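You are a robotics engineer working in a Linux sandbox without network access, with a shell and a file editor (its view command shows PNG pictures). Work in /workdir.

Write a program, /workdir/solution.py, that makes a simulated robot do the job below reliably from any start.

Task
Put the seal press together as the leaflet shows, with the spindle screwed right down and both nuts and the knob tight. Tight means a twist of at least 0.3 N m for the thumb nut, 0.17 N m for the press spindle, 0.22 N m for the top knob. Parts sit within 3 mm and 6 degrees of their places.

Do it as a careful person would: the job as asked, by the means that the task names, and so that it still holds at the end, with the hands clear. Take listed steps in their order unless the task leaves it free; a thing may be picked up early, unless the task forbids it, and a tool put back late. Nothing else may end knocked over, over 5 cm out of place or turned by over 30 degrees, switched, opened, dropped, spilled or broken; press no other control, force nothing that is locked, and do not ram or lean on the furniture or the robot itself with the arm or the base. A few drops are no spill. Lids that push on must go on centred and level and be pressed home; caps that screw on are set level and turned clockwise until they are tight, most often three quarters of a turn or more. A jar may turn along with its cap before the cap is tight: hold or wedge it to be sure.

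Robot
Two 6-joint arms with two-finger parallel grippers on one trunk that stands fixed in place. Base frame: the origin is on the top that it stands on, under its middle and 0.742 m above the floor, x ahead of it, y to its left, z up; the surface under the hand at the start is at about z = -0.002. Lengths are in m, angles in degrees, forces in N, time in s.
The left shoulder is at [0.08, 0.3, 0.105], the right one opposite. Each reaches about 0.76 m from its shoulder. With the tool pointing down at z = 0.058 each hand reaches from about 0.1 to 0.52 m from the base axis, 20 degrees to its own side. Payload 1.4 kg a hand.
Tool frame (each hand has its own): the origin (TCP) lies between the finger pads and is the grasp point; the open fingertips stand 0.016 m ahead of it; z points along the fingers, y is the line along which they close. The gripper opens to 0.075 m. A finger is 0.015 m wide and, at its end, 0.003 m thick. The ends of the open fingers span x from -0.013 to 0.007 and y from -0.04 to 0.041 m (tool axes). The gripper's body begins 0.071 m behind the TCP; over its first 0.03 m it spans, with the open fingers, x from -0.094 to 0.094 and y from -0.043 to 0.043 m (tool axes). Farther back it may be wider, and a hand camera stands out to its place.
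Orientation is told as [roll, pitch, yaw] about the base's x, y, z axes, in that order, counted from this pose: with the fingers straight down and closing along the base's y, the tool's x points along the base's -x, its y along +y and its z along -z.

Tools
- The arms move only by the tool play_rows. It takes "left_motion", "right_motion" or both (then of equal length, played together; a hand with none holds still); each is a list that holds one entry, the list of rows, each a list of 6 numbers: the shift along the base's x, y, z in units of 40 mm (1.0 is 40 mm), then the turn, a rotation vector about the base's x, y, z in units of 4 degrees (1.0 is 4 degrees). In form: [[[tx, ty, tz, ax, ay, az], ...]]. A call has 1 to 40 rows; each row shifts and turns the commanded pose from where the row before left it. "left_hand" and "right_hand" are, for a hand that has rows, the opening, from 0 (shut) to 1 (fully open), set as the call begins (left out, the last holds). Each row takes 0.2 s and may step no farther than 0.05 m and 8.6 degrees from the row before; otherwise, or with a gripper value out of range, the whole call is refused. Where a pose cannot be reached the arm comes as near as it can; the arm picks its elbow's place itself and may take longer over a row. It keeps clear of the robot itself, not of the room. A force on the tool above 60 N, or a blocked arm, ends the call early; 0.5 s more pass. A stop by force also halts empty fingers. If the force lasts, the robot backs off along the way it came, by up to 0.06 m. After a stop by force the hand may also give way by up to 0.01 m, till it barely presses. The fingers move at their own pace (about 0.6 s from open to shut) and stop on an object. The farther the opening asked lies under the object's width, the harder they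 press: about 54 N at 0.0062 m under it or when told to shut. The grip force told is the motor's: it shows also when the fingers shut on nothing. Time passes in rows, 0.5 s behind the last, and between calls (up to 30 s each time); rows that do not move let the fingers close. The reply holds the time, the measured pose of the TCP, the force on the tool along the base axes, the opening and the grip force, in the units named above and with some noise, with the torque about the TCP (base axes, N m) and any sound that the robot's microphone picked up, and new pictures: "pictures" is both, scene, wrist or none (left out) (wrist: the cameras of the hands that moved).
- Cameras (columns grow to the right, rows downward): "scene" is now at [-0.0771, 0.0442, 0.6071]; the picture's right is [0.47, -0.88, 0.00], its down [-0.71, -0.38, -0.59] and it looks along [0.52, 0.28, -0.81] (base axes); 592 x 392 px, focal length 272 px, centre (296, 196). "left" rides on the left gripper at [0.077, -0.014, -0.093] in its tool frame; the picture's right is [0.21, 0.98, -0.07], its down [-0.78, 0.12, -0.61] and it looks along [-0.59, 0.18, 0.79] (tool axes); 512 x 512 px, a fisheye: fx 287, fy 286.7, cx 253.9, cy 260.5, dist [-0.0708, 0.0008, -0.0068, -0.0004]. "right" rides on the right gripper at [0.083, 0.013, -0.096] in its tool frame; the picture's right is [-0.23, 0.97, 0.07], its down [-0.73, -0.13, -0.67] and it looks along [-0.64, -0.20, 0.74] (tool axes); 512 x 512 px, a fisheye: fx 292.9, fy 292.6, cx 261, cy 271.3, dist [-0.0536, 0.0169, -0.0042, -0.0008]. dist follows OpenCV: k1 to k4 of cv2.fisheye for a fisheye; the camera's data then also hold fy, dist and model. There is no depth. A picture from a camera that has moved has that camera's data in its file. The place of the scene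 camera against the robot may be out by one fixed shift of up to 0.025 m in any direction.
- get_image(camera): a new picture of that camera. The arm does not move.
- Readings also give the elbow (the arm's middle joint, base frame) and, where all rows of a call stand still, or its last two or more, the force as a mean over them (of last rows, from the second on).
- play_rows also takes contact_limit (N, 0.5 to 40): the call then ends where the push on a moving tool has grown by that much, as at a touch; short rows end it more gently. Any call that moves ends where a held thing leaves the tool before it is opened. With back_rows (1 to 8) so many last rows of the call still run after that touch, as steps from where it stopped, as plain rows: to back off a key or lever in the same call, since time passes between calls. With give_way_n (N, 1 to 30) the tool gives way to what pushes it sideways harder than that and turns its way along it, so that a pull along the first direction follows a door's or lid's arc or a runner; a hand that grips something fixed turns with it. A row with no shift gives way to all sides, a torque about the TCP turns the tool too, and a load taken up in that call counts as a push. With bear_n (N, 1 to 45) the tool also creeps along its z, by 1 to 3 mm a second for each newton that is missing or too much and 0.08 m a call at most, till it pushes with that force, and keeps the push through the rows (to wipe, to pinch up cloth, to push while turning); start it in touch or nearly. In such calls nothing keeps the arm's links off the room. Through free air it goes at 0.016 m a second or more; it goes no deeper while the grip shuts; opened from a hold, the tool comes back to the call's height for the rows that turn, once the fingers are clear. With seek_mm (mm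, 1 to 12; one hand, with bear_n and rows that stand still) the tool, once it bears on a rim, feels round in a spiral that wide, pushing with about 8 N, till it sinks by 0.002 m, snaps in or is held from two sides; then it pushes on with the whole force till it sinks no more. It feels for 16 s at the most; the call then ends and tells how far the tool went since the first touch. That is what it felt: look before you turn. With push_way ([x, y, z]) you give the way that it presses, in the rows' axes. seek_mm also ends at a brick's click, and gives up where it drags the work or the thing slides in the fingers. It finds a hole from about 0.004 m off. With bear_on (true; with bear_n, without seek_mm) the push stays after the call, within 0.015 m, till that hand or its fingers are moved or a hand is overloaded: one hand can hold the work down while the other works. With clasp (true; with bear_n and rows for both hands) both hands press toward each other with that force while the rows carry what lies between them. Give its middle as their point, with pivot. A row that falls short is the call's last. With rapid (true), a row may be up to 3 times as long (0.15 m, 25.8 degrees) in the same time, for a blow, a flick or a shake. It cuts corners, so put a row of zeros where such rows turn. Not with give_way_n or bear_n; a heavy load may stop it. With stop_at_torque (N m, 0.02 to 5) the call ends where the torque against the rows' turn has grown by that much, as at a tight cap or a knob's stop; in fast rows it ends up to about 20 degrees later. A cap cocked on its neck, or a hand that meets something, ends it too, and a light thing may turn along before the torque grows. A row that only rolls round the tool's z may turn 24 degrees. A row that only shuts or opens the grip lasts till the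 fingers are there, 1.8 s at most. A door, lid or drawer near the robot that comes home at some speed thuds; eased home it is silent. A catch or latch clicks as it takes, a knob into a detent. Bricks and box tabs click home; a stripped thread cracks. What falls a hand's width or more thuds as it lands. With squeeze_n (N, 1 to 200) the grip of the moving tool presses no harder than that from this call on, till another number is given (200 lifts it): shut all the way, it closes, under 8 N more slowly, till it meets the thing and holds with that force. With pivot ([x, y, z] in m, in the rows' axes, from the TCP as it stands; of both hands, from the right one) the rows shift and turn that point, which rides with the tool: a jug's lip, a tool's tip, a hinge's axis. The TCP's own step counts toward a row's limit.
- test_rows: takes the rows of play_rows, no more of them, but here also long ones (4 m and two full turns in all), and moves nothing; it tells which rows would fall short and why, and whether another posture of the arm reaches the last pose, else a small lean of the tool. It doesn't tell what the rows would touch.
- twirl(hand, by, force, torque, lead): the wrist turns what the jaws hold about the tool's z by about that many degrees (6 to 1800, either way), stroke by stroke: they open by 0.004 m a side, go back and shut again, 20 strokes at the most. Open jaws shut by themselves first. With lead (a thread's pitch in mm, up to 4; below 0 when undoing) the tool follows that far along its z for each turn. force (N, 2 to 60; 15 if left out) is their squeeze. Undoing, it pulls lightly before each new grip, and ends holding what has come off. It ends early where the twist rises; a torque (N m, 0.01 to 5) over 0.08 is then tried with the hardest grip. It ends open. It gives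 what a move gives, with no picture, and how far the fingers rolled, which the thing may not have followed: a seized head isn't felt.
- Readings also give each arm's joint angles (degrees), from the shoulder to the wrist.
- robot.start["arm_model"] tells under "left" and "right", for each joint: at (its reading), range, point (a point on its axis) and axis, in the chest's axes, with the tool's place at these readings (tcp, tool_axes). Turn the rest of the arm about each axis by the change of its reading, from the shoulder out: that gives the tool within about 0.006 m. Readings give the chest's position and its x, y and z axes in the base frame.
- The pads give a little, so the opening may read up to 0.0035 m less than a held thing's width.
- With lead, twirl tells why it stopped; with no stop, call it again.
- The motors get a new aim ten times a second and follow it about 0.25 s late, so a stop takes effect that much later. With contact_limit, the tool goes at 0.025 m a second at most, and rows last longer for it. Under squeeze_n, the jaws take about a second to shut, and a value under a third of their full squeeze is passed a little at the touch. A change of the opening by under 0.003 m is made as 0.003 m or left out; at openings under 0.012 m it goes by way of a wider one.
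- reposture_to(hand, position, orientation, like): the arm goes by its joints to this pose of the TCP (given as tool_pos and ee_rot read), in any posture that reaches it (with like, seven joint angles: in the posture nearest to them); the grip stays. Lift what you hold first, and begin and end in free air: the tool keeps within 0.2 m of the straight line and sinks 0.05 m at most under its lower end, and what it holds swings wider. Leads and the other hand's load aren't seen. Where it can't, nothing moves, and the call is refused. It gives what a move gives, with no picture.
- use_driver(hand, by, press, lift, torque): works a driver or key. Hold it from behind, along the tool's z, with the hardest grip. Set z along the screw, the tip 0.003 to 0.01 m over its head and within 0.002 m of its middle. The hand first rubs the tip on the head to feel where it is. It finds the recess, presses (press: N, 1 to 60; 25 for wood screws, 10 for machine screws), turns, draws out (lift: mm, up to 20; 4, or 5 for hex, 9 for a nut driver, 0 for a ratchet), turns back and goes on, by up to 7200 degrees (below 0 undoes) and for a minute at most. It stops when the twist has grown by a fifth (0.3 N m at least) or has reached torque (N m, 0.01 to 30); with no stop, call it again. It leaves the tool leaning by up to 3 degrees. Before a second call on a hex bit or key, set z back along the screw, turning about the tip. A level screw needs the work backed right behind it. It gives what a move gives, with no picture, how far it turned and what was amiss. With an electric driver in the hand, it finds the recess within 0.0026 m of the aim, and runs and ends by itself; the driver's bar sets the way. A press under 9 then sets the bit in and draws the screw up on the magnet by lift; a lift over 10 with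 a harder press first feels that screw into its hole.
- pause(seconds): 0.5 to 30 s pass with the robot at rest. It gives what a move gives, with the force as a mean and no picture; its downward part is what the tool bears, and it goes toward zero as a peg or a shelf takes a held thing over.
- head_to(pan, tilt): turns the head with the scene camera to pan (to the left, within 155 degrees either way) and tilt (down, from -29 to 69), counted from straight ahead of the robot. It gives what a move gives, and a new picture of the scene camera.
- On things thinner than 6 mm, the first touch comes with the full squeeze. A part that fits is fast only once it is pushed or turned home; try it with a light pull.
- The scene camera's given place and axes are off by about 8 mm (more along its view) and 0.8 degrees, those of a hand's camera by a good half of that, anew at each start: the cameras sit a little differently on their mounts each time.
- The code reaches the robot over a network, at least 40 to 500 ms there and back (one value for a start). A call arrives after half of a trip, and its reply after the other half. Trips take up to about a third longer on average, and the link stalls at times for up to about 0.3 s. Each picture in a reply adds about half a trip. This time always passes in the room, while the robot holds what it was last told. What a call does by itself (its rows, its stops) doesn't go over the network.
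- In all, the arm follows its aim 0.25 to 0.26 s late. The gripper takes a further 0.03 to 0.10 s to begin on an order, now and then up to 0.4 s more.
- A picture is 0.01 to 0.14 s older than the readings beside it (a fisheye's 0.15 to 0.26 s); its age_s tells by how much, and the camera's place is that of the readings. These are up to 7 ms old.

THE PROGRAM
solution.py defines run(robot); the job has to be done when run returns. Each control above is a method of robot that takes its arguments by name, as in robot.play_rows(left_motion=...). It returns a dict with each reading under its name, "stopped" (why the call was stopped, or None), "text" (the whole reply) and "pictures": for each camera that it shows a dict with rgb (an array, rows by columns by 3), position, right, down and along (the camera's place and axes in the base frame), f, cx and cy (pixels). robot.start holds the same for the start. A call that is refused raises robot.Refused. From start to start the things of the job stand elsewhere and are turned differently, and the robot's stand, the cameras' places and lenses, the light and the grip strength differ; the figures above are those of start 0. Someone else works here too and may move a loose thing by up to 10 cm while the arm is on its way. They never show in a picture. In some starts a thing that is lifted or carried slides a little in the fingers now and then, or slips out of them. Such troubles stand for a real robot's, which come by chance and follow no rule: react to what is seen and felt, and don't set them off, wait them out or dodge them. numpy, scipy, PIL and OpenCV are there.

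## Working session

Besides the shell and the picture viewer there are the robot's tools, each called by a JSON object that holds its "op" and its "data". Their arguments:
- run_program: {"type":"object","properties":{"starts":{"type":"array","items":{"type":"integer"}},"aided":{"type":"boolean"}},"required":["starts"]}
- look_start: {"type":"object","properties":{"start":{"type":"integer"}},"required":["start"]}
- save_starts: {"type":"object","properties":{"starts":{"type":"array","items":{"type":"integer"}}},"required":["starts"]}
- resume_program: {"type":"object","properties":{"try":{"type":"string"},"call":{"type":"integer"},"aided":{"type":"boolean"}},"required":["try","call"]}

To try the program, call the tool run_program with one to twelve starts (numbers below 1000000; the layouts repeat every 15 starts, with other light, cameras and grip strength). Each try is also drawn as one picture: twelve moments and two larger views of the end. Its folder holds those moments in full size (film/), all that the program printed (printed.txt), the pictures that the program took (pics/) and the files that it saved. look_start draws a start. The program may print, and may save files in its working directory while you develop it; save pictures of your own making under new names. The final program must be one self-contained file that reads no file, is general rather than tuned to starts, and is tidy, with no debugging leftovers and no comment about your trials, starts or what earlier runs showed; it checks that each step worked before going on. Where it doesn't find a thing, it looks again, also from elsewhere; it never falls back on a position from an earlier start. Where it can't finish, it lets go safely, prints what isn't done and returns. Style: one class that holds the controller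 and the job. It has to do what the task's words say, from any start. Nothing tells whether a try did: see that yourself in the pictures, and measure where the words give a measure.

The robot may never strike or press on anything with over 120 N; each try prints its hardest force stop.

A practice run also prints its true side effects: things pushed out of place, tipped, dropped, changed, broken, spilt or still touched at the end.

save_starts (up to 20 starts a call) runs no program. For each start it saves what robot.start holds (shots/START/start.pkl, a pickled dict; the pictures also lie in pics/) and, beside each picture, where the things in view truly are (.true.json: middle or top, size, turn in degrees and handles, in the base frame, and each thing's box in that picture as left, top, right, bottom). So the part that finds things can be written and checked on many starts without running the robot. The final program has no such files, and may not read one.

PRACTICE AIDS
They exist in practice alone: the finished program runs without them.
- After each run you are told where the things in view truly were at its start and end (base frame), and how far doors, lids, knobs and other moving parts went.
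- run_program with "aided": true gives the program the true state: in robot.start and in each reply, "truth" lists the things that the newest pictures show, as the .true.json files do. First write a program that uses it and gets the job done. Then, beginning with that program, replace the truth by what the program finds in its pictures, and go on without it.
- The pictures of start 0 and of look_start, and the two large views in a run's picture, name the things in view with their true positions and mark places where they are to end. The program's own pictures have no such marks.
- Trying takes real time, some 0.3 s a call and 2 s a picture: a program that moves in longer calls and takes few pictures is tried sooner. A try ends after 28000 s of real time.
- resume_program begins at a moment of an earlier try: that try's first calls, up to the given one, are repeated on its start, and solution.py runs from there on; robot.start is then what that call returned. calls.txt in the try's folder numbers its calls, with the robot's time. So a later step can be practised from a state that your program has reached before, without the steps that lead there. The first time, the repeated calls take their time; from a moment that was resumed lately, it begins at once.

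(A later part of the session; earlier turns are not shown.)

```bash
cd /workdir && cat src/60_find.py
```

```text
    # ------------------------------------------------------------ finding things

    def unexplained(self, picture):
        """The mask of what is neither the robot nor a thing already found, and the mask of the table in that."""
        mask, eye, backdrop = picture["free"].copy(), self.camera(picture), self.leaflet_and_wall()
        blot(mask, picture, self.furniture, inverse(eye), 2)
        table = blot(mask, picture, self.solids(thing for thing in self.kit if thing.found), inverse(eye), 1).copy()
        rows, columns = np.nonzero(table)
        ways = sight_lines(picture, np.c_[columns, rows]) @ eye[:3, :3].T
        points = eye[:3, 3] - ways * eye[2, 3] / np.minimum(ways[:, 2:], -1e-3)
        table[rows, columns] = self.within(points, 0.85) & (room_between(points[:, None], 0, backdrop[1:]) > 0)
        return mask, blot(table, picture, backdrop[:1], inverse(eye), 2)

    def within(self, points, reach):
        return (np.min([norm(points[:, :2] - arm.foot[:2]) for arm in self.arms], 0) < reach) & (points[:, 0] > -0.12)

    def resting(self, kind, face, points, spins, slope=0):
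        """Poses of a thing that lies on that face with its middle over these points."""
        rest = rescaled(tipped(kind, face, slope), self.size)
        height = self.table_height - min(part.corners[:, 2].min() for part in moved(SHAPES[kind], rest, self.size))
        height += 5.5 * self.mm * (kind == "spindle" and face == 0)
        if kind != "base":
            spots = carry(inverse(self.place(self.base)), points)
            on_base = (np.abs(spots[:, :2]) < np.array([110, 45]) * self.mm).all(1)
            height = height + 14.7 * self.mm * on_base
        return shift(points[:, 0], points[:, 1], height) @ turn(Z, spins) @ rest

    def guesses(self, kind, face, slope, picture, maps, points):
        """The few places among these points where the colours look most like that thing, each with its probes."""
        if not len(points):
            return
        lean, on_side = tipped(kind, face, slope), bool(face % 180 or slope)
        core, probes = ({paint: carry(inverse(lean), tops)
                         for paint, tops in top_points(moved(SHAPES[kind], lean), *extent).items()}
                        for extent in ((0.04 if kind == "base" else 0.021, 10), (0.2, 48)))

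        def score(marks, spots, spin):
            frames = inverse(self.camera(picture)) @ self.resting(kind, face, spots, spin, slope)
            return paint_shares(picture, maps, marks, rescaled(frames, 1 / self.size)).prod(0) ** (1 / len(marks))
        likely = points[np.argsort(-score(core, points, 0))[:1000]]
        spins = [0] if kind in ROUND and not on_side else np.arange(0, 180 * (1 + on_side), 7.5) * DEG
        scores = np.array([score(probes, likely, spin) for spin in spins])
        for _ in range(4):
            spin, index = np.unravel_index(scores.argmax(), scores.shape)
            for flip in (0, np.pi)[:(scores[spin, index] > 0.3) * (1 + on_side)]:
                yield self.resting(kind, face, likely[[index]], spins[spin] + flip, slope)[0], probes
            scores[:, norm(likely - likely[index]) < 0.025] = 0

    def judge(self, kind, picture, maps, free, place, probes):
        """How strongly the picture shows such a thing near that place (0 if it doesn't), with the place and the fit."""
        self.stand_in.kind = kind
        askew = 6 if is_leaning(kind, place) else 1.5
        self.expect(self.stand_in, place, (5, 5, 1.5 + askew, askew, askew, 12 if kind in ROUND else 6))
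        view, own = self.view_of(self.stand_in, picture), np.zeros(len(self.mean), bool)
        own[self.stand_in.slot] = own[self.size_slot] = True
        fit = self.match(picture, SHAPES[kind], lambda state: view(np.where(own, state, self.mean)), free)
        if fit is None or fit.shown < 0.6 or fit.length.sum() < 20:
            return 0, place, fit
        fit.colours = paint_shares(picture, maps, probes, fit.frame[None])[1:, 0]
        spare = fit.score - CLEAR[kind] - (abs(place[2, 2]) < 0.9 and kind != "spindle") * 9 / fit.length.sum()
        merit = (spare + 0.25) * fit.shown * fit.length.sum() * norm(fit.frame[:3, 3]) * np.sqrt(fit.colours.mean())
        return merit * (spare > 0 and fit.colours.min() > 0.22), place, fit

    def discover(self, picture, things):
        """Looks for these things in a picture: anywhere, or round where they last were."""
        (free, table), eye = self.unexplained(picture), self.camera(picture)
        if table.sum() < 2000:
            return
        maps = paint_maps(picture, table, 0.08 * picture["f"] / eye[2, 3])
        grid = np.array(list(product(np.arange(-0.1, 0.85, 0.004), np.arange(-0.9, 0.9, 0.004), [0.01])))
        near = norm(grid - eye[:3, 3]) < max(2.2 * eye[2, 3] - 0.12, 0.33)
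        grid = grid[near & self.within(grid, 0.75 if self.base.found else 0.47)]
        hints = cv2.dilate(np.max([maps[paint] for paint in PAINTS if paint != "polish"], 0) * table, np.ones((5, 5)))
        pixels = project(picture, carry(inverse(eye), grid)).round().astype(int)
        columns, rows = pixels.clip(0, np.subtract(free.shape[::-1], 1)).T
        hints = hints[rows, columns]
        points = grid[np.argsort(-hints)[:min(np.count_nonzero(hints > 0.25), 20000)]]
        for thing in things:
            merit, place, fit = 0, None, None
            faces = FACES[thing.kind] if thing.fallen or thing.kind in ROUND else (0,)
            for slope, face in product((0, 30) if thing.fallen and thing.kind in HEIGHTS else (0,), faces):
                mask, spots = table, points if thing.rest is None else points[norm(points - self.middle(thing)) < 0.15]
                if (thing.kind, face) == ("spindle", 0):  # it stands only in its block
                    blocks = [self.middle(block) for block in self.things if block.kind == "block"]
                    mask, spots = picture["free"], np.array(blocks)
                elif slope:  # it leans on the press
                    mask, spots = picture["free"], grid[norm(grid - self.middle(self.base)) < 0.16]
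                shown = {paint: np.where(free if paint == "hole" else mask, maps[paint], 0.25) for paint in maps}
                for guess in self.guesses(thing.kind, face or 180 * thing.upended, slope, picture, shown, spots):
                    trial = self.judge(thing.kind, picture, shown, free | mask, *guess)
                    if trial[0] > merit:
                        merit, place, fit = trial
            if merit:
                self.welcome(thing, place, picture, fit)
                table &= blot(free, picture, self.solids([thing]), inverse(self.camera(picture)), 1)

    def welcome(self, thing, place, picture, fit):
        """Takes a thing as found, and gives up smaller ones that were only a piece of it."""
        for askew in [0] if thing is self.base else [1.5, 12][int(is_leaning(thing.kind, place)):1 + thing.fallen]:
            if not thing.found:
                self.expect(thing, place, (60, 60, askew, askew, askew, 20))
                thing.found = self.take_in(thing, picture, fit)
        for other in self.things:
            if (KIT.index(other.kind) > KIT.index(thing.kind) and not other.fitted
                    and room_between(self.middle(other)[None, None], 0, self.solids([thing]))[0] < 0.003):
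                other.found, other.rest = False, None

    def review(self, picture):
        self.sight_all(picture, 0.3 if picture["arm"] else 2)
        if not all(thing.found for thing in self.kit):
            self.discover(picture, [thing for thing in self.kit if not thing.found])

    # ------------------------------------------------------------ viewpoints

    def overview(self, pan):
        for arm in self.arms:
            self.park(arm)
        self.call("head_to", pan=pan, tilt=53)
        return self.develop(self.reply["pictures"]["scene"])

    def view(self, arm, point, height, roll=0, tilt=0):
        """A picture of a point from about that height above it, with the hand turned about so."""
        bearing = heading(point - arm.foot)
        rolls, tilts, backs, ups = np.array(list(product(np.arange(-100, 101, 25) * DEG, np.arange(0, 46, 15) * DEG,
                                                         (-0.1, -0.04, 0, 0.05, 0.1, 0.2), (0, 0.04)))).T
        frames = shift(*point) @ shift(z=height + ups) @ turn(Z, bearing) @ shift(-backs)
        tools = frames @ turn(Y, -tilts) @ turn(Z, rolls) @ DOWN
        postures = self.posture(arm, tools)
        sights = unit(carry(inverse(tools), [point])[:, 0] - arm.lens[:3, 3])
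        cost = (np.abs(rolls - roll) + np.abs(tilts - tilt) + 4 * np.abs(backs) + 5 * ups
                + 8 * np.maximum(norm(sights - unit(np.array([-0.3, 0, 1]))) - 0.2, 0))
        cost[joint_room(postures) < 2 * DEG] = np.inf
        order = np.argsort(cost)[:min(100, np.isfinite(cost).sum())]
        margin = 0.02 if arm.lessons > 2 else 0.035
        if len(order):
            order = order[self.clearance(arm, postures[order], self.obstacles(arm), FULL_OPENING) > margin]
        if not len(order):
            raise RuntimeError("there is no place to look from")
        self.travel(arm, postures[order[0]], None if arm.held else FULL_OPENING)
        return self.look(arm)

    def arm_for(self, point):
        """The working arm, unless the point is much nearer to the other and far from it."""
        return min(self.arms, key=lambda arm: max(norm((point - arm.foot)[:2]), 0.64 * (arm is not self.worker)))

    def train(self, arm):
        """Learns an arm's errors from five good views of the base."""
        for roll, tilt in zip((0, -75, -50, 25, 75, 25, -25, 50, -50, 0), (0, 0, 30, 30, 0, 0, 15, 15, 0, 30)):
            if arm.lessons < 5:
                picture = self.view(arm, self.middle(self.base), 0.16, roll * DEG, tilt * DEG)
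                self.sight_fingers(picture)
                if self.sight(self.base, picture):
                    self.sight_parts(picture)
                    arm.lessons += 1
        if arm.lessons < 3:
            raise RuntimeError(f"the {arm.hand} hand's camera does not show the base")

    def lookouts(self, hint):
        """Pictures from more and more places, beginning round a point."""
        spots = [carry(shift(*arm.foot[:2]) @ turn(Z, bearing * DEG), X * radius)
                 for arm, radius, bearing in product(self.arms, (0.2, 0.52), (-45, 0, 45))]
        for count, point in enumerate([hint, *sorted(spots, key=lambda spot: norm(spot - hint))]):
            if count % 4 == 1:
                yield self.overview((0, 20, -20)[count // 4])
            with suppress(RuntimeError):
                yield self.view(self.arm_for(point), point, 0.16, (0, 50, -50)[count % 3] * DEG)

    def survey(self):
        """Finds the base, the leaflet and the loose things, and gets to know the arm that is nearer to the base."""
        for pan in (0, 25, -25, 0):
            picture = self.overview(pan)
            self.discover(picture, [self.base])
            if self.base.found:
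                break
            self.base.rest = None
        else:
            raise RuntimeError("the base of the press is not to be seen")
        self.place_leaflet(picture)
        self.discover(picture, self.kit[1:])
        self.worker = min(self.arms, key=lambda arm: norm(arm.foot - self.middle(self.base)))
        self.train(self.worker)
        self.place_leaflet(picture)
        pictures = self.lookouts(self.tool(self.worker, self.worker.parking)[:3, 3] * [1, 1, 0])
        while len(self.things) < len(self.kit) and (picture := next(pictures, None)):
            self.review(picture)

    def place_leaflet(self, picture):
        """Finds the leaflet, and takes the room behind it as walled off."""
        base = self.place(self.base)
        facing = turn(Z, np.pi * (base[:2, 1] @ (base - self.camera(picture))[:2, 3] < 0))
        front, width = find_leaflet(picture, inverse(self.camera(picture)) @ base @ facing)
        corners = [(x, y, z) for x in (-500, 500) for y, z in ((0, 0), (0, 15), (360, 632), (460, 0))]
        wall = box("wall", 4000, 2000, -100, 1500, 0, 1000 + (front[1, 3] + 0.45 * width) / MM, 500)
        self.backdrop = moved([solid("paper", corners, 40)], facing @ front, width) + moved([wall], facing)

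    def revisit(self, thing, roll):
        """Looks from close by where a part ought to lie, and tells whether it lies just as it was last seen."""
        place, known, thing.found = self.place(thing), thing.found, False
        arm = self.arm_for(self.middle(thing))
        self.train(arm)
        picture = self.view(arm, self.middle(thing), 0.09, roll)
        self.review(picture)
        if not thing.found and thing.rest is not None:
            thing.found = bool(self.sight(thing, picture, CLEAR[thing.kind]))
        if thing.kind == "die" and thing.found and place[:, 2] @ self.place(thing)[:, 2] < -0.5:
            self.expect(thing, self.end_for_end(thing), (2, 2, 1, 1, 1, 1))  # its outline doesn't tell top from foot
        return known and thing.found and (norm((self.place(thing) - place)[:3, 2:].T) < (0.4, 0.04)).all()

    def locate(self, thing):
        """Finds a loose part, and looks at it till two pictures in a row agree on how it lies."""
        pictures = self.lookouts(self.middle(self.base if thing.rest is None else thing) * [1, 1, 0])
        for attempt in range(24):
            if thing.found or attempt == 0 and thing.rest is not None:
                with suppress(RuntimeError):
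                    if self.revisit(thing, (0, 50, -50)[attempt % 3] * DEG):
                        return
            if not thing.found and (picture := next(pictures, None)):
                for other in self.kit:
                    if attempt and (other is thing or (thing.kind, other.kind) == ("spindle", "block")):
                        other.found, other.rest = False, None
                self.review(picture)
        raise RuntimeError(f"the {thing.kind} is not to be found")
```

```bash
cd /workdir && cat src/70_job.py
```

```text
    # ------------------------------------------------------------ choosing a grasp

    def grasp(self, kind, spins, tilts):
        """Poses of the tool on a part, in the part's axes. They come from its top, from its side or from its foot."""
        end = np.sign(np.cos(tilts)) * (np.abs(np.cos(tilts)) > np.cos(STEEPEST))
        height = PARTS[kind].grip * self.mm + 0.002 * np.abs(np.sin(2 * tilts)) * end
        height -= (0.012 if kind == "die" else 0.003) * (end < 0)
        return shift(z=height) @ turn(Z, spins) @ turn(Y, -tilts) @ DOWN @ shift(z=-0.005 - 0.003 * np.abs(end))

    def grasps(self, kind, place):
        """The grasps from above and with level jaws on a part at that place, and their tilts against its axis."""
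        up = place[2, :3]
        spins = heading(up) + np.arange(24) * 15 * DEG if kind in ROUND else (0, np.pi)
        spins, tilts = np.array(list(product(spins, np.arange(-24, 24) * 7.5 * DEG))).T
        grasps = self.grasp(kind, spins, tilts)
        if kind in HEIGHTS and abs(up[1]) > 0.7:
            on_side = shift(z=HEIGHTS[kind] / 2 * self.mm) @ turn(X, -np.sign(up[1]) * np.pi / 2)
            grasps, tilts = on_side @ shift(z=0.005 - MIDDLES[kind]) @ grasps, np.full(len(tilts), np.pi / 2)
        level = np.abs(grasps[:, :3, 1] @ up) < (0.2 if kind in ROUND else 0.72)
        good = level & (grasps[:, :3, 2] @ up < -np.cos(STEEPEST))
        return grasps[good], tilts[good]

    def span(self, thing, grasp):
        """How far apart the fingers are in that grasp."""
        on_side = thing.kind in HEIGHTS and abs(grasp[2, 1]) > 0.7
        return (HEIGHTS[thing.kind] if on_side else PARTS[thing.kind].width) * self.mm

    def rate(self, arm, tools, lifts, width, *spared):
        """A cost for each pose at which to grip or let go, coming from that far off. It grows near the joints' ends,
        near other things, and near poses that have led to trouble."""
        way = np.array([self.posture(arm, pose(position=share * lifts) @ tools) for share in (0, 0.3, 0.6, 1)])
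        low, slack = way[0], joint_room(way).min(0)
        cost = np.where(slack > 0, np.abs(low[:, 5]) + np.maximum(4 - slack / DEG, 0) / 2, np.inf)
        snags = sum(norm(gap(snag, tools) / np.repeat([0.04, 20 * DEG], 3)) < 1 for snag in self.snags)
        cost += np.where(snags < 2, 4 * snags, np.inf)
        good = np.flatnonzero(np.isfinite(cost))
        if len(good):
            *obstacles, table = self.obstacles(arm, *spared)
            room = np.min([room_between(*self.body(arm, postures[good], width), obstacles) for postures in way], 0)
            cost[good] += np.interp(room, (0, 0.003, 0.012), (9, 3, 0), left=np.inf)
            points, radii = self.body(arm, low[good], width)
            margins = np.minimum(radii - 0.0025, 0.004)  # only the fingertips may come right down to the table
            cost[good] += np.where(room_between(points, radii + margins, [table]) > 0, 0, np.inf)
        return cost

    def lifts(self, kind, places, grasps):
        """The way by which the hand comes and goes: along the fingers, but straight up from the spindle's block."""
        standing = (places[..., 2, 2:3] > 0.7) & (kind == "spindle")
        return np.where(standing, 0.04 * Z, 0.035 * unit(0.5 * Z - (places @ grasps)[..., :3, 2]))

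    def rate_grasps(self, arm, thing, places, grasps):
        width = PARTS[thing.kind].width * self.mm + 0.014
        return self.rate(arm, places @ grasps, self.lifts(thing.kind, places, grasps), width, thing)

    def seats(self, kind, x):
        """The poses, in the base's axes, in which a part may go home."""
        centre, spins = [x * self.mm, 0], np.arange(0, 360, 15 if kind in ROUND else 90 if kind in HOSTS else 180) * DEG
        for host in self.things:
            if host.fitted and host.kind == HOSTS.get(kind):
                place = inverse(self.place(self.base)) @ self.place(host)
                centre, spins = carry(place, Z * 0.04)[:2], spins + wrap(heading(place[:, 0]), np.pi / 2)
        return shift(*centre, PARTS[kind].seat * self.mm) @ turn(Z, spins)

    def nearest_seat(self, thing, x):
        seats = self.seats(thing.kind, x)
        return seats[norm(gap(self.spot(thing), seats)[:, 3:]).argmin()]

    def rate_seats(self, thing, seats, grasp):
        arm, part, tools = self.worker, PARTS[thing.kind], self.place(self.base) @ seats @ grasp
        lift = Z * ((part.gates[0] - part.seat) * self.mm + 0.01)
        cost = self.rate(arm, tools, lift, part.width * self.mm + 0.01, thing)
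        if thing.kind in CAPS:  # the hand has to be able to turn on from there
            return np.max([np.roll(cost, step) for step in range(9)], 0)
        if thing.kind == "fly arm" and self.the("knob").rest is not None:  # its balls shouldn't bar the way to the knob
            balls = carry(seats, np.outer(ENDS["fly arm"], X) * self.mm) - self.spot(self.the("knob"))[:3, 3]
            cost += 100 * np.maximum(0.1 - norm(balls[..., :2]).min(1), 0)
        return cost + 12 * norm((seats @ grasp @ arm.lens)[:, :2, 3])

    def choose_grasp(self, thing, place, x):
        """The best grasp by which the working arm can take a part at that place and also fit it, if there is one."""
        grasps, tilts = self.grasps(thing.kind, place)
        cost = self.rate_grasps(self.worker, thing, place, grasps)
        cost += np.where(np.abs(tilts) < 70 * DEG, np.abs(tilts) / (8 * DEG), np.inf)
        seats, best, least = self.seats(thing.kind, x), None, np.inf
        while cost.min(initial=np.inf) < least:
            index = cost.argmin()
            total = cost[index] + self.rate_seats(thing, seats, grasps[index]).min()
            if total < least:
                best, least = grasps[index], total
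            cost[tilts == tilts[index]] = np.inf
        return best

    # ------------------------------------------------------------ taking a part

    def reach_for(self, arm, thing, grasp):
        """Brings the open fingers round a part, by sight."""
        opening, lift = PARTS[thing.kind].width * self.mm + 0.014, self.lifts(thing.kind, self.place(thing), grasp)
        self.travel(arm, self.nearest_posture(arm, shift(*lift) @ self.place(thing) @ grasp), opening)
        for share in (0.9, 0.6, 0.6):
            self.settle(arm, shift(*share * lift) @ self.place(thing) @ grasp, -unit(lift))
            self.expect(thing, self.place(thing), (2, 2, 1, 0.3, 0.3, 1))
            if self.sight(thing, self.look(arm), 0.55 * CLEAR[thing.kind]) is False:
                raise RuntimeError(f"the {thing.kind} is not where it was")
            if share < 0.9 and norm(np.cross(unit(lift), (self.tool(arm) - self.place(thing) @ grasp)[:3, 3])) < 0.003:
                break
        self.close_in(arm, self.place(thing) @ grasp)
        if (self.tool(arm) - self.place(thing) @ grasp)[2, 3] > 0.005:
            raise RuntimeError(f"the fingers met something at the {thing.kind}")

    def seize(self, arm, thing, grasp):
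        """Shuts the fingers on a part, which squares it and centres it between them."""
        self.reach_for(arm, thing, grasp)
        self.grip(arm, 0, PARTS[thing.kind].squeeze)
        hold, planned, pivot = inverse(self.tool(arm)) @ self.place(thing), inverse(grasp), carry(grasp, 0.008 * Z)
        rotation = (turn(Y, -gap(grasp, inverse(hold))[4]) @ planned)[:3, :3]
        arm.held, hold = thing, pose(rotation, carry(hold, pivot) * [1, 0, 1] - rotation @ pivot)
        self.expect(thing, self.tool(arm) @ hold, np.zeros(6))
        self.check_grip(arm)

    def take(self, arm, thing, grasp):
        self.seize(arm, thing, grasp)
        self.move_by(arm, self.lifts(thing.kind, self.place(thing), grasp))
        self.sight_load(arm, self.look(arm))

    def holds(self, arm, thing):
        return abs(arm.width + 0.0012 - self.span(thing, inverse(self.place(thing)) @ self.tool(arm))) < 0.004

    def check_grip(self, arm):
        if not self.holds(arm, arm.held):
            raise RuntimeError(f"the {arm.held.kind} is not in the fingers")

    def likeness(self, thing, place, spread, picture):
        """Expects a thing at that place, and tells how much of its outline shows at its best turn about its axis."""
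        fits = []
        for spin in (0, 30, 60):
            self.expect(thing, place @ turn(Z, spin * DEG), spread)
            fits.append(self.trace(thing, picture))
        return max((fit.score for fit in fits if fit), default=0)

    def sight_load(self, arm, picture):
        """Finds how the part sits in the fingers, also if it has slid or was taken end for end."""
        self.check_grip(arm)
        thing, place = arm.held, self.place(arm.held)
        steady = (0.7, 0.7, 0.7, 0.5, 0.5 if thing.kind in ROUND else 1.5, 0.5)
        jolted, slid = (2, 1, 2, 1, 3, 1), (8, 1, 8, 1, 9, 1)
        if thing.kind == "spindle":
            turned = self.end_for_end(thing)
            if 0 < self.likeness(thing, place, jolted, picture) < self.likeness(thing, turned, jolted, picture) - 0.1:
                raise RuntimeError("the spindle is held end for end")
        for spread, least in ((steady, 0.55), (jolted, 0.86), (slid, 0.86 if thing.kind in CAPS else 0.64),
                              (steady, 0.55 * CLEAR[thing.kind])):
            self.expect(thing, place, spread)
            if self.sight(thing, picture, least) is not False:
                return
        raise RuntimeError(f"the {thing.kind} sits badly in the fingers")

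    def let_go(self, arm, fitted, lift=0.04):
        thing, place = arm.held, self.place(arm.held)
        self.grip(arm, arm.width + 0.012)
        arm.held, thing.fitted = None, fitted
        self.expect(thing, place, (1.5, 1.5, 1.5, 1, 1, 1))
        self.move_by(arm, lift * Z)

    # ------------------------------------------------------------ getting a part to where it can be taken

    def rim(self, thing):
        return np.vstack([part.points[::8] for part in SHAPES[thing.kind]]) * self.size

    def room_for(self, arm, thing, places):
        """How far a part at each of these places would be from everything else on the table."""
        return room_between(carry(np.array(places), self.rim(thing)), 0, self.obstacles(arm, thing)[:-1])

    def free_places(self, arm, thing, face):
        """Places near the base where an arm might lay a part down on that face, the handiest first."""
        spins, *spots = np.array(list(product(np.arange(0, 360, 30) * DEG, *[np.arange(-0.3, 0.31, 0.025)] * 2))).T
        places = self.resting(thing.kind, face, self.middle(self.base) + np.c_[(*spots, 0 * spins)], spins)
        working, own = (norm(places[:, :2, 3] - side.foot[:2]) for side in (self.worker, arm))
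        in_reach = (np.abs(working - 0.33) < 0.14) & (own < 0.52) & (places[:, 0, 3] > 0.08)
        good = in_reach & (np.abs(np.hypot(*spots) - 0.22) < 0.1)
        room = self.room_for(arm, thing, places[good])
        cost = np.abs(working - 0.33)[good] + 0.3 * norm(places[good, :3, 3] - self.middle(thing)) - 10 * room
        return places[good][np.argsort(np.where(room > 0.012, cost, np.inf))[:min(np.count_nonzero(room > 0.012), 200)]]

    @staticmethod
    def release(places, grasp):
        """Where to let go of a part for it to rest at these places: a little askew, if the hand leans too far."""
        tools = places @ grasp
        lean = np.arctan2(tools[..., 2, 0], -tools[..., 2, 2])
        askew = np.clip(np.clip(lean, -45 * DEG, 36 * DEG) - lean, -14 * DEG, 14 * DEG)
        return shift(z=0.003) @ tools @ turn(Y, askew) @ inverse(grasp)

    def places_for(self, arm, thing, places, grasp):
        """Those of the places at which that grasp can let go from above, the best first."""
        places = places @ turn(Z, -heading(grasp[:, 2]) * (thing.kind in ROUND))
        places = places[(self.release(places, grasp) @ grasp)[:, 2, 2] < -np.cos(STEEPEST)]
        cost = self.rate_grasps(arm, thing, self.release(places, grasp), grasp) + np.arange(len(places)) / 50
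        return places[np.argsort(cost)[:np.isfinite(cost).sum()]]

    def put_down(self, arm, place):
        thing = arm.held
        spot = inverse(self.place(self.base)) @ self.release(place, self.hold(arm))
        self.travel(arm, self.nearest_posture(arm, self.hand_for(arm, shift(z=0.025) @ spot)))
        self.hover(arm, shift(z=0.006) @ spot, 0.005, 0)
        self.sink(arm, spot[2, 3] - 0.011)
        self.let_go(arm, False)
        self.expect(thing, place, (4, 4, 1, 1, 1, 4))

    def staging(self, thing, x):
        """An arm, a grasp and a place on the table that bring a part nearer to being taken for fitting, or None."""
        def fits(goal):
            return self.choose_grasp(thing, goal, x) is not None

        def stands_up(goal):
            holds, leans = self.grasps(thing.kind, goal)
            return self.rate_grasps(self.worker, thing, goal, holds[np.abs(leans) < 55 * DEG]).min() < 2
        place = self.place(thing)
        grasps, tilts = self.grasps(thing.kind, place)
        quarters = 1 - round(place[2, 2])
        aims = [(0, fits), (90, stands_up), (90, lambda goal: True)][:1 + quarters]
        if thing.kind == "spindle":
            aims = [(90, fits)]
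        elif quarters and thing.kind not in ROUND:
            aims = [(FACES[thing.kind][quarters], lambda goal: self.turning(thing, goal))]
        for (face, serves), arm in product(aims, (self.worker, self.other(self.worker))):
            cost = self.rate_grasps(arm, thing, place, grasps)
            cost += np.arccos(-0.999 * (place @ grasps)[:, 2, 2]) / (15 * DEG)
            cost[np.abs(np.abs(tilts) - face * DEG) > 55 * DEG] = np.inf
            places = self.free_places(arm, thing, face)
            for index in np.argsort(cost)[:min(np.isfinite(cost).sum(), 8)]:
                goals = self.places_for(arm, thing, places, grasps[index])
                for goal in filter(serves, goals[::len(goals) // 40 + 1] if face else goals[:6]):
                    return arm, grasps[index], goal
        return None

    def turning(self, thing, place):
        """How the working arm can get a long part from its side or its back onto its foot, if there is room for it:
        poses of the tool for a light grip, in which the part swivels, and then for a firm one."""
        arm, kind, options = self.worker, thing.kind, []
        if kind in ROUND or place[2, 2] > 0.5 or is_leaning(kind, place):
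            return None
        if place[2, 2] > -0.5:  # tilted over its lower edge
            edge = shift(y=-np.sign(place[2, 1]) * PARTS[kind].width / 2 * self.mm)
            tilts = -np.sign(place[2, 1]) * np.linspace(0, np.arccos(place[2, 2]) - 37 * DEG, 6)
            places = place @ edge @ turn(X, tilts) @ inverse(edge)
            options = [(places[:1] @ grasp, places @ grasp, places) for grasp in self.grasps(kind, place)[0]]
        else:  # raised by one end, swung through and laid down end over end
            middle, arc = carry(place, Z * MIDDLES[kind] * self.size), np.linspace(0, np.pi / 2, 7)
< truncated lines 249-493 >
...      if height < 0.002 + attempt * 0.4 * MM:
                return
            if attempt % 2:
                self.hover(arm, shift(z=height + 0.002) @ seat, 0.7 * MM, 1)
            else:
                self.stir(arm, DEG)

    def bring(self, thing, x, grasp):
        """Carries the held part over its seat, and gives that seat."""
        arm, part, seats = self.worker, PARTS[thing.kind], self.seats(thing.kind, x)
        as_held, as_planned = (self.rate_seats(thing, seats, hold) for hold in (self.hold(arm), grasp))
        seat = seats[np.minimum(as_held, as_planned + 10).argmin()]
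        above = shift(z=(part.gates[0] - part.seat) * self.mm + 0.012) @ seat
        self.travel(arm, self.nearest_posture(arm, self.hand_for(arm, above)))
        self.inspect(arm)
        return seat

    def set_on(self, thing, seat):
        """Threads the held part on from where it is, and lets go of it."""
        arm = self.worker
        gates = [gate * self.mm for gate in PARTS[thing.kind].gates if gate * self.mm < self.spot(thing)[2, 3] + 0.003]
        if thing.kind in CAPS:
            self.start_thread(arm, seat, PARTS[thing.kind].gates[0] * self.mm)
        else:
            for gate in gates:
                seat = self.pass_gate(arm, seat, gate)
            self.push_home(arm, shift(z=SPINDLE_THREAD * self.mm * (thing.kind == "spindle")) @ seat)
        self.let_go(arm, True, 0.03)

    def seize_again(self, thing, x):
        """Takes hold of a part that is on the press."""
        grasp = self.choose_grasp(thing, self.place(thing), x)
        if grasp is None:
            raise RuntimeError(f"there is no room to take hold of the {thing.kind}")
        self.seize(self.worker, thing, grasp)
        self.inspect(self.worker)

    # ------------------------------------------------------------ screwing

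    def arc(self, arm, thing, tool, angles):
        """Postures that turn a pose of the tool about a part's axis, and follow its thread."""
        centre = shift(*self.place(thing)[:3, 3])
        lead = shift(z=angles * PARTS[thing.kind].pitch * MM / (2 * np.pi))
        return self.posture(arm, lead @ centre @ turn(Z, angles) @ inverse(centre) @ tool)

    def sweep(self, arm, thing, tool, margin=1):
        """The angles, falling, through which that pose of the tool can be turned about a part, with so many mm and
        degrees to spare."""
        angles = np.arange(48, -49, -1) * 5 * DEG
        postures, opening = self.arc(arm, thing, tool, angles), PARTS[thing.kind].width * self.mm + 0.012
        room = room_between(*self.body(arm, postures, opening), self.obstacles(arm, thing))
        jumps = norm(np.gradient(postures, axis=0)) > 15 * DEG
        bad = (joint_room(postures) < margin * DEG) | (room < margin * MM) | jumps
        run = np.cumsum(bad)
        return angles[(run == run[48]) & ~bad & ~bad[48]]

    def stroke(self, arm, thing, tool, angles, stride=1.7, **options):
        path = spread_rows([arm.aim, *self.arc(arm, thing, tool, angles)], stride)
        return self.follow(arm, path, rapid=True, **options)

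    def is_fast(self, arm):
        """Pulls lightly on the held part, which comes up if it is loose."""
        rest = self.spot(arm.held)[2, 3]
        for lift in np.arange(1, 11, 1.5) * MM:
            if self.lower(arm, rest + lift) < -0.005 or self.push(arm) < -12:
                self.lower(arm, rest)
                return True
        return False

    def start_thread(self, arm, seat, gate):
        """Sets the held part on its thread and turns it till a light pull shows that it has caught."""
        thing = arm.held
        for offset in SEARCH[:5]:
            self.hover(arm, shift(*offset, gate + 0.004 - seat[2, 3]) @ seat, 0.7 * MM, 2)
            self.sink(arm, seat[2, 3])
            tool = self.tool(arm, arm.aim)
            sweeps = self.sweep(arm, thing, tool), self.sweep(arm, thing, tool, -2)[:-3]
            angles = max((np.r_[0, sweep[sweep < 0]] for sweep in sweeps), key=len)
            self.stroke(arm, thing, tool, angles, 1, stop_at_torque=0.25)
            if self.is_fast(arm):
                return
            self.stroke(arm, thing, shift(z=0.012) @ tool, angles[::-1])
            arm.aim = arm.joints
        thing.upended = thing.fallen  # it looks much the same upside down
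        raise RuntimeError(f"the {thing.kind} does not catch its thread")

    def screw_down(self, thing, x):
        """Turns a part that sits on its thread, stroke by stroke, till it is tight."""
        arm, part, seat = self.worker, PARTS[thing.kind], self.place(self.base) @ self.seats(thing.kind, x)[0]
        self.expect(thing, shift(z=0.014) @ seat, np.zeros(6))
        upright = shift(*seat[:3, 3]) @ turn(Z, heading(seat[:3, 3] - arm.foot))
        spins, tilts = np.array(list(product((0, -70, 70), (0, 6, 12, 18, 24, 30)))).T * DEG
        tools = upright @ self.grasp(thing.kind, spins, tilts)
        options = [(tool, self.sweep(arm, thing, tool), tilt) for tool, tilt in zip(tools, tilts)]
        tool, angles, _ = max(options, key=lambda option: len(option[1]) - option[2] / (2 * DEG))
        if len(angles) < 4:
            raise RuntimeError(f"there is no room to turn the {thing.kind}")
        opening, now, drags, tight = part.width * self.mm + 0.012, 0, [0.05], False
        self.travel(arm, self.nearest_posture(arm, tool @ shift(z=-0.04)), opening)
        self.settle(arm, tool @ shift(z=-0.025), tool[:3, 2])
        self.close_in(arm, tool)
        for _ in range(int(9 * 2 * np.pi / np.ptp(angles))):
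            self.stroke(arm, thing, tool, angles[angles >= now][::-1])
            arm.aim = arm.joints
            self.grip(arm, 0, 25)
            if not self.holds(arm, thing):
                self.lose(thing, seat @ shift(y=0.03))
                raise RuntimeError(f"the {thing.kind} is not on its thread")
            start = heading(self.tool(arm)[:, 1])
            free = self.stroke(arm, thing, shift(z=-MM) @ tool, angles, stop_at_torque=0.2)
            drags += [self.twist(arm)] * free
            self.grip(arm, opening)
            now = angles[0] - max(wrap(start - heading(self.tool(arm)[:, 1]) - 3) + 3, 0)
            if not free:
                now, tight = self.tighten(thing, tool, now, angles, np.median(drags) + part.twist)
            if tight:
                return self.move_by(arm, -0.035 * self.tool(arm)[:3, 2])
        raise RuntimeError(f"the {thing.kind} does not get tight")

    def twist(self, arm):
        return self.reply[arm.hand + "_ft_torque"][2]

    def tighten(self, thing, tool, now, angles, needed):
        """Turns on in small steps with the hardest grip, till the twist is well over what is needed or the pads slip.
        Tells the angle reached and whether the part is tight."""
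        arm, start, twists = self.worker, min(angles[0], angles.mean() + 25 * DEG), []
        self.stroke(arm, thing, tool, np.linspace(now, start, 12))
        arm.aim = arm.joints
        self.grip(arm, 0)
        for now in angles[angles < start][:14]:
            self.follow(arm, self.arc(arm, thing, tool, np.array([now])))
            twists.append(self.twist(arm) - needed)
            if np.count_nonzero(np.array(twists) > 0.25) > 1 or twists[-1] > 0.4:
                break
        self.grip(arm, arm.width + 0.013)
        return now, max(twists) > 0.08

    def find_square(self):
        """Learns how the square of the spindle has come to stand."""
        spindle, vote = self.the("spindle"), 0
        for roll in (-60, -20, 20, 60):
            picture = self.view(self.worker, self.middle(spindle), 0.05, roll * DEG, 15 * DEG)
            self.sight_all(picture)
            vote += square_vote(picture, rescaled(inverse(self.camera(picture)) @ self.place(spindle), 1 / self.size))
        self.expect(spindle, self.place(spindle) @ turn(Z, np.angle(vote) / 4), (0.3, 0.3, 0.5, 0.2, 0.2, 0))

    # ------------------------------------------------------------ the job

    def lose(self, thing, place):
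        """A part may have fallen from that place: it is to be looked for down there."""
        thing.fitted, thing.found, thing.upended, thing.fallen = False, False, False, True
        middle = carry(place, [Z * MIDDLES[thing.kind]])
        self.expect(thing, self.resting(thing.kind, FACES[thing.kind][0], middle, heading(place[:, 0]))[0], np.zeros(6))

    def suppose(self, thing, seat, height):
        self.expect(thing, self.place(self.base) @ shift(z=height) @ seat, (1, 1, 2, 1, 1, 1.5))

    def view_seat(self, thing, roll):
        picture = self.view(self.worker, self.middle(thing), 0.05, roll, 15 * DEG)
        self.sight(self.base, picture)
        return picture

    def sight_on_seat(self, thing, seat, picture):
        """Looks for a part's outline and paint at every height over its seat, and tells whether it is there."""
        part, paint, likeness = PARTS[thing.kind], SHAPES[thing.kind][0].paint, {}
        maps = paint_maps(picture, self.unexplained(picture)[1], 120)
        probes = {paint: top_points(SHAPES[thing.kind], 0.2, 48)[paint]}
        for height in np.arange(0, part.gates[0] - part.seat + 3, 4) * self.mm:
            self.suppose(thing, seat, height)
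            fit = self.trace(thing, picture)
            if fit and fit.score > 0.55 and paint_shares(picture, maps, probes, fit.frame[None]) > 0.2:
                likeness[height] = fit.score + 0.05 * (height == 0)
        self.suppose(thing, seat, max(likeness, key=likeness.get, default=0))
        return bool(likeness and self.sight(thing, picture))

    def height_on_seat(self, thing, x):
        """How far above its seat the cameras show a part to sit, or None if it isn't on there."""
        if thing.rest is None:
            self.lose(thing, self.place(self.base) @ self.seats(thing.kind, x)[0])
        seat, heights = self.nearest_seat(thing, x), []
        *aside, height = (self.spot(thing) - seat)[:3, 3]
        if norm(aside) > 0.02:
            return None
        thing.fitted = thing.found = True
        for roll in (0, 60, -60):
            self.suppose(thing, seat, max(height, 0, *heights))
            if self.sight_on_seat(thing, seat, self.view_seat(thing, roll * DEG)):
                heights.append((self.spot(thing) - seat)[2, 3])
                if heights[-1] < HOME_WITHIN:
                    return heights[-1]
        if not heights:
            return self.lose(thing, self.place(self.base) @ seat @ shift(y=0.03))
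        self.suppose(thing, seat, np.median(heights))
        return np.median(heights)

    def check_die(self, die):
        """Takes hold of the die again unless it lies flat in its ring, with its engraving upward."""
        contrasts = []
        self.expect(die, self.place(die), (1, 1, 2, 6, 6, 1))
        for roll in (0, 60, -60):
            picture = self.view_seat(die, roll * DEG)
            self.sight(die, picture)
            contrasts.append(engraving(picture, self.view_of(die, picture)(self.mean)))
        plain, askew = np.mean(contrasts) < 0.012, norm(self.spot(die)[:2, 2]) > (3.5 + len(die.trail) / 2) * DEG
        if plain or askew:
            self.seize_again(die, 0)
            self.expect(die, self.end_for_end(die) if plain else self.place(die), np.zeros(6))
            raise RuntimeError("the die lies " + ("upside down" if plain else "askew"))

    def lay_aside(self, arm):
        """Lifts the held part clear of the press and lays it on the table, if there is a place for it."""
        thing, spot, grasp = arm.held, self.spot(arm.held), self.hold(arm)
        lift = max(0.12 * self.size * (norm(spot[:2, 3]) < 0.08) - carry(spot, self.rim(thing))[:, 2].min(), 0.02)
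        self.close_in(arm, shift(z=lift) @ self.tool(arm))
        for face in (*FACES[thing.kind], 180):
            for place in self.places_for(arm, thing, self.free_places(arm, thing, face), grasp):
                return self.put_down(arm, place)

    def recover(self):
        """Frees the hands after any trouble: lays down what they hold, and lifts them."""
        for arm in self.arms:
            thing, arm.aim = arm.held, arm.joints
            if thing and arm.width > 0.008:
                with suppress(RuntimeError):
                    self.lay_aside(arm)
            if arm.held:
                place, arm.held = self.place(thing), None
                self.lose(thing, place)
            if thing and not thing.found or self.clearance(arm, [arm.joints], self.obstacles(arm))[0] < 0.015:
                with suppress(RuntimeError):
                    self.grip(arm, arm.width + 0.012)
                    self.close_in(arm, shift(z=0.04) @ self.tool(arm))

    def step(self, kind, x):
        """Fits the nearest loose part of that kind, x mm from the middle of the base."""
        def distance(thing):
            return 1 if thing.rest is None else norm(self.middle(thing) - self.middle(self.base))
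        self.snags = []
        self.fit(min((thing for thing in self.kit if thing.kind == kind and not thing.fitted), key=distance), x)

    def fit(self, thing, x):
        """Gets a part home. Each round begins with a look at its seat, and does what is still missing."""
        threaded = loose = PARTS[thing.kind].pitch > 0
        for _ in range(20):
            try:
                height = self.height_on_seat(thing, x)
                if height is None:
                    grasp, loose = self.prepare(thing, x), threaded
                    self.take(self.worker, thing, grasp)
                    self.set_on(thing, self.bring(thing, x, grasp))
                elif height < HOME_WITHIN and not loose:
                    if thing.kind == "die":
                        self.check_die(thing)
                    return self.done.add((thing.kind, x))
                elif threaded:
                    self.screw_down(thing, x)
                    loose = False
                else:
                    self.seize_again(thing, x)
                    self.set_on(thing, self.nearest_seat(thing, x))
            except (RuntimeError, ValueError) as trouble:
                print(f"Trouble: {trouble}.")
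                self.snags += [self.tool(arm) for arm in self.arms if not (arm.held or thing.fitted)]
                self.recover()
        raise RuntimeError(f"the {thing.kind} could not be fitted")

    def open_steps(self):
        return [step for step in STEPS if step not in self.done]

    def work(self):
        try:
            self.survey()
            while self.open_steps():
                self.step(*self.open_steps()[0])
            print("The seal press is put together.")
        except Exception as trouble:
            print(f"Stopped: {trouble}. Not done:", ", ".join(kind for kind, _ in self.open_steps()))
            with suppress(Exception):
                self.recover()
        for arm in self.arms:
            with suppress(Exception):
                self.park(arm)


def run(robot):
    SealPress(robot).work()
```

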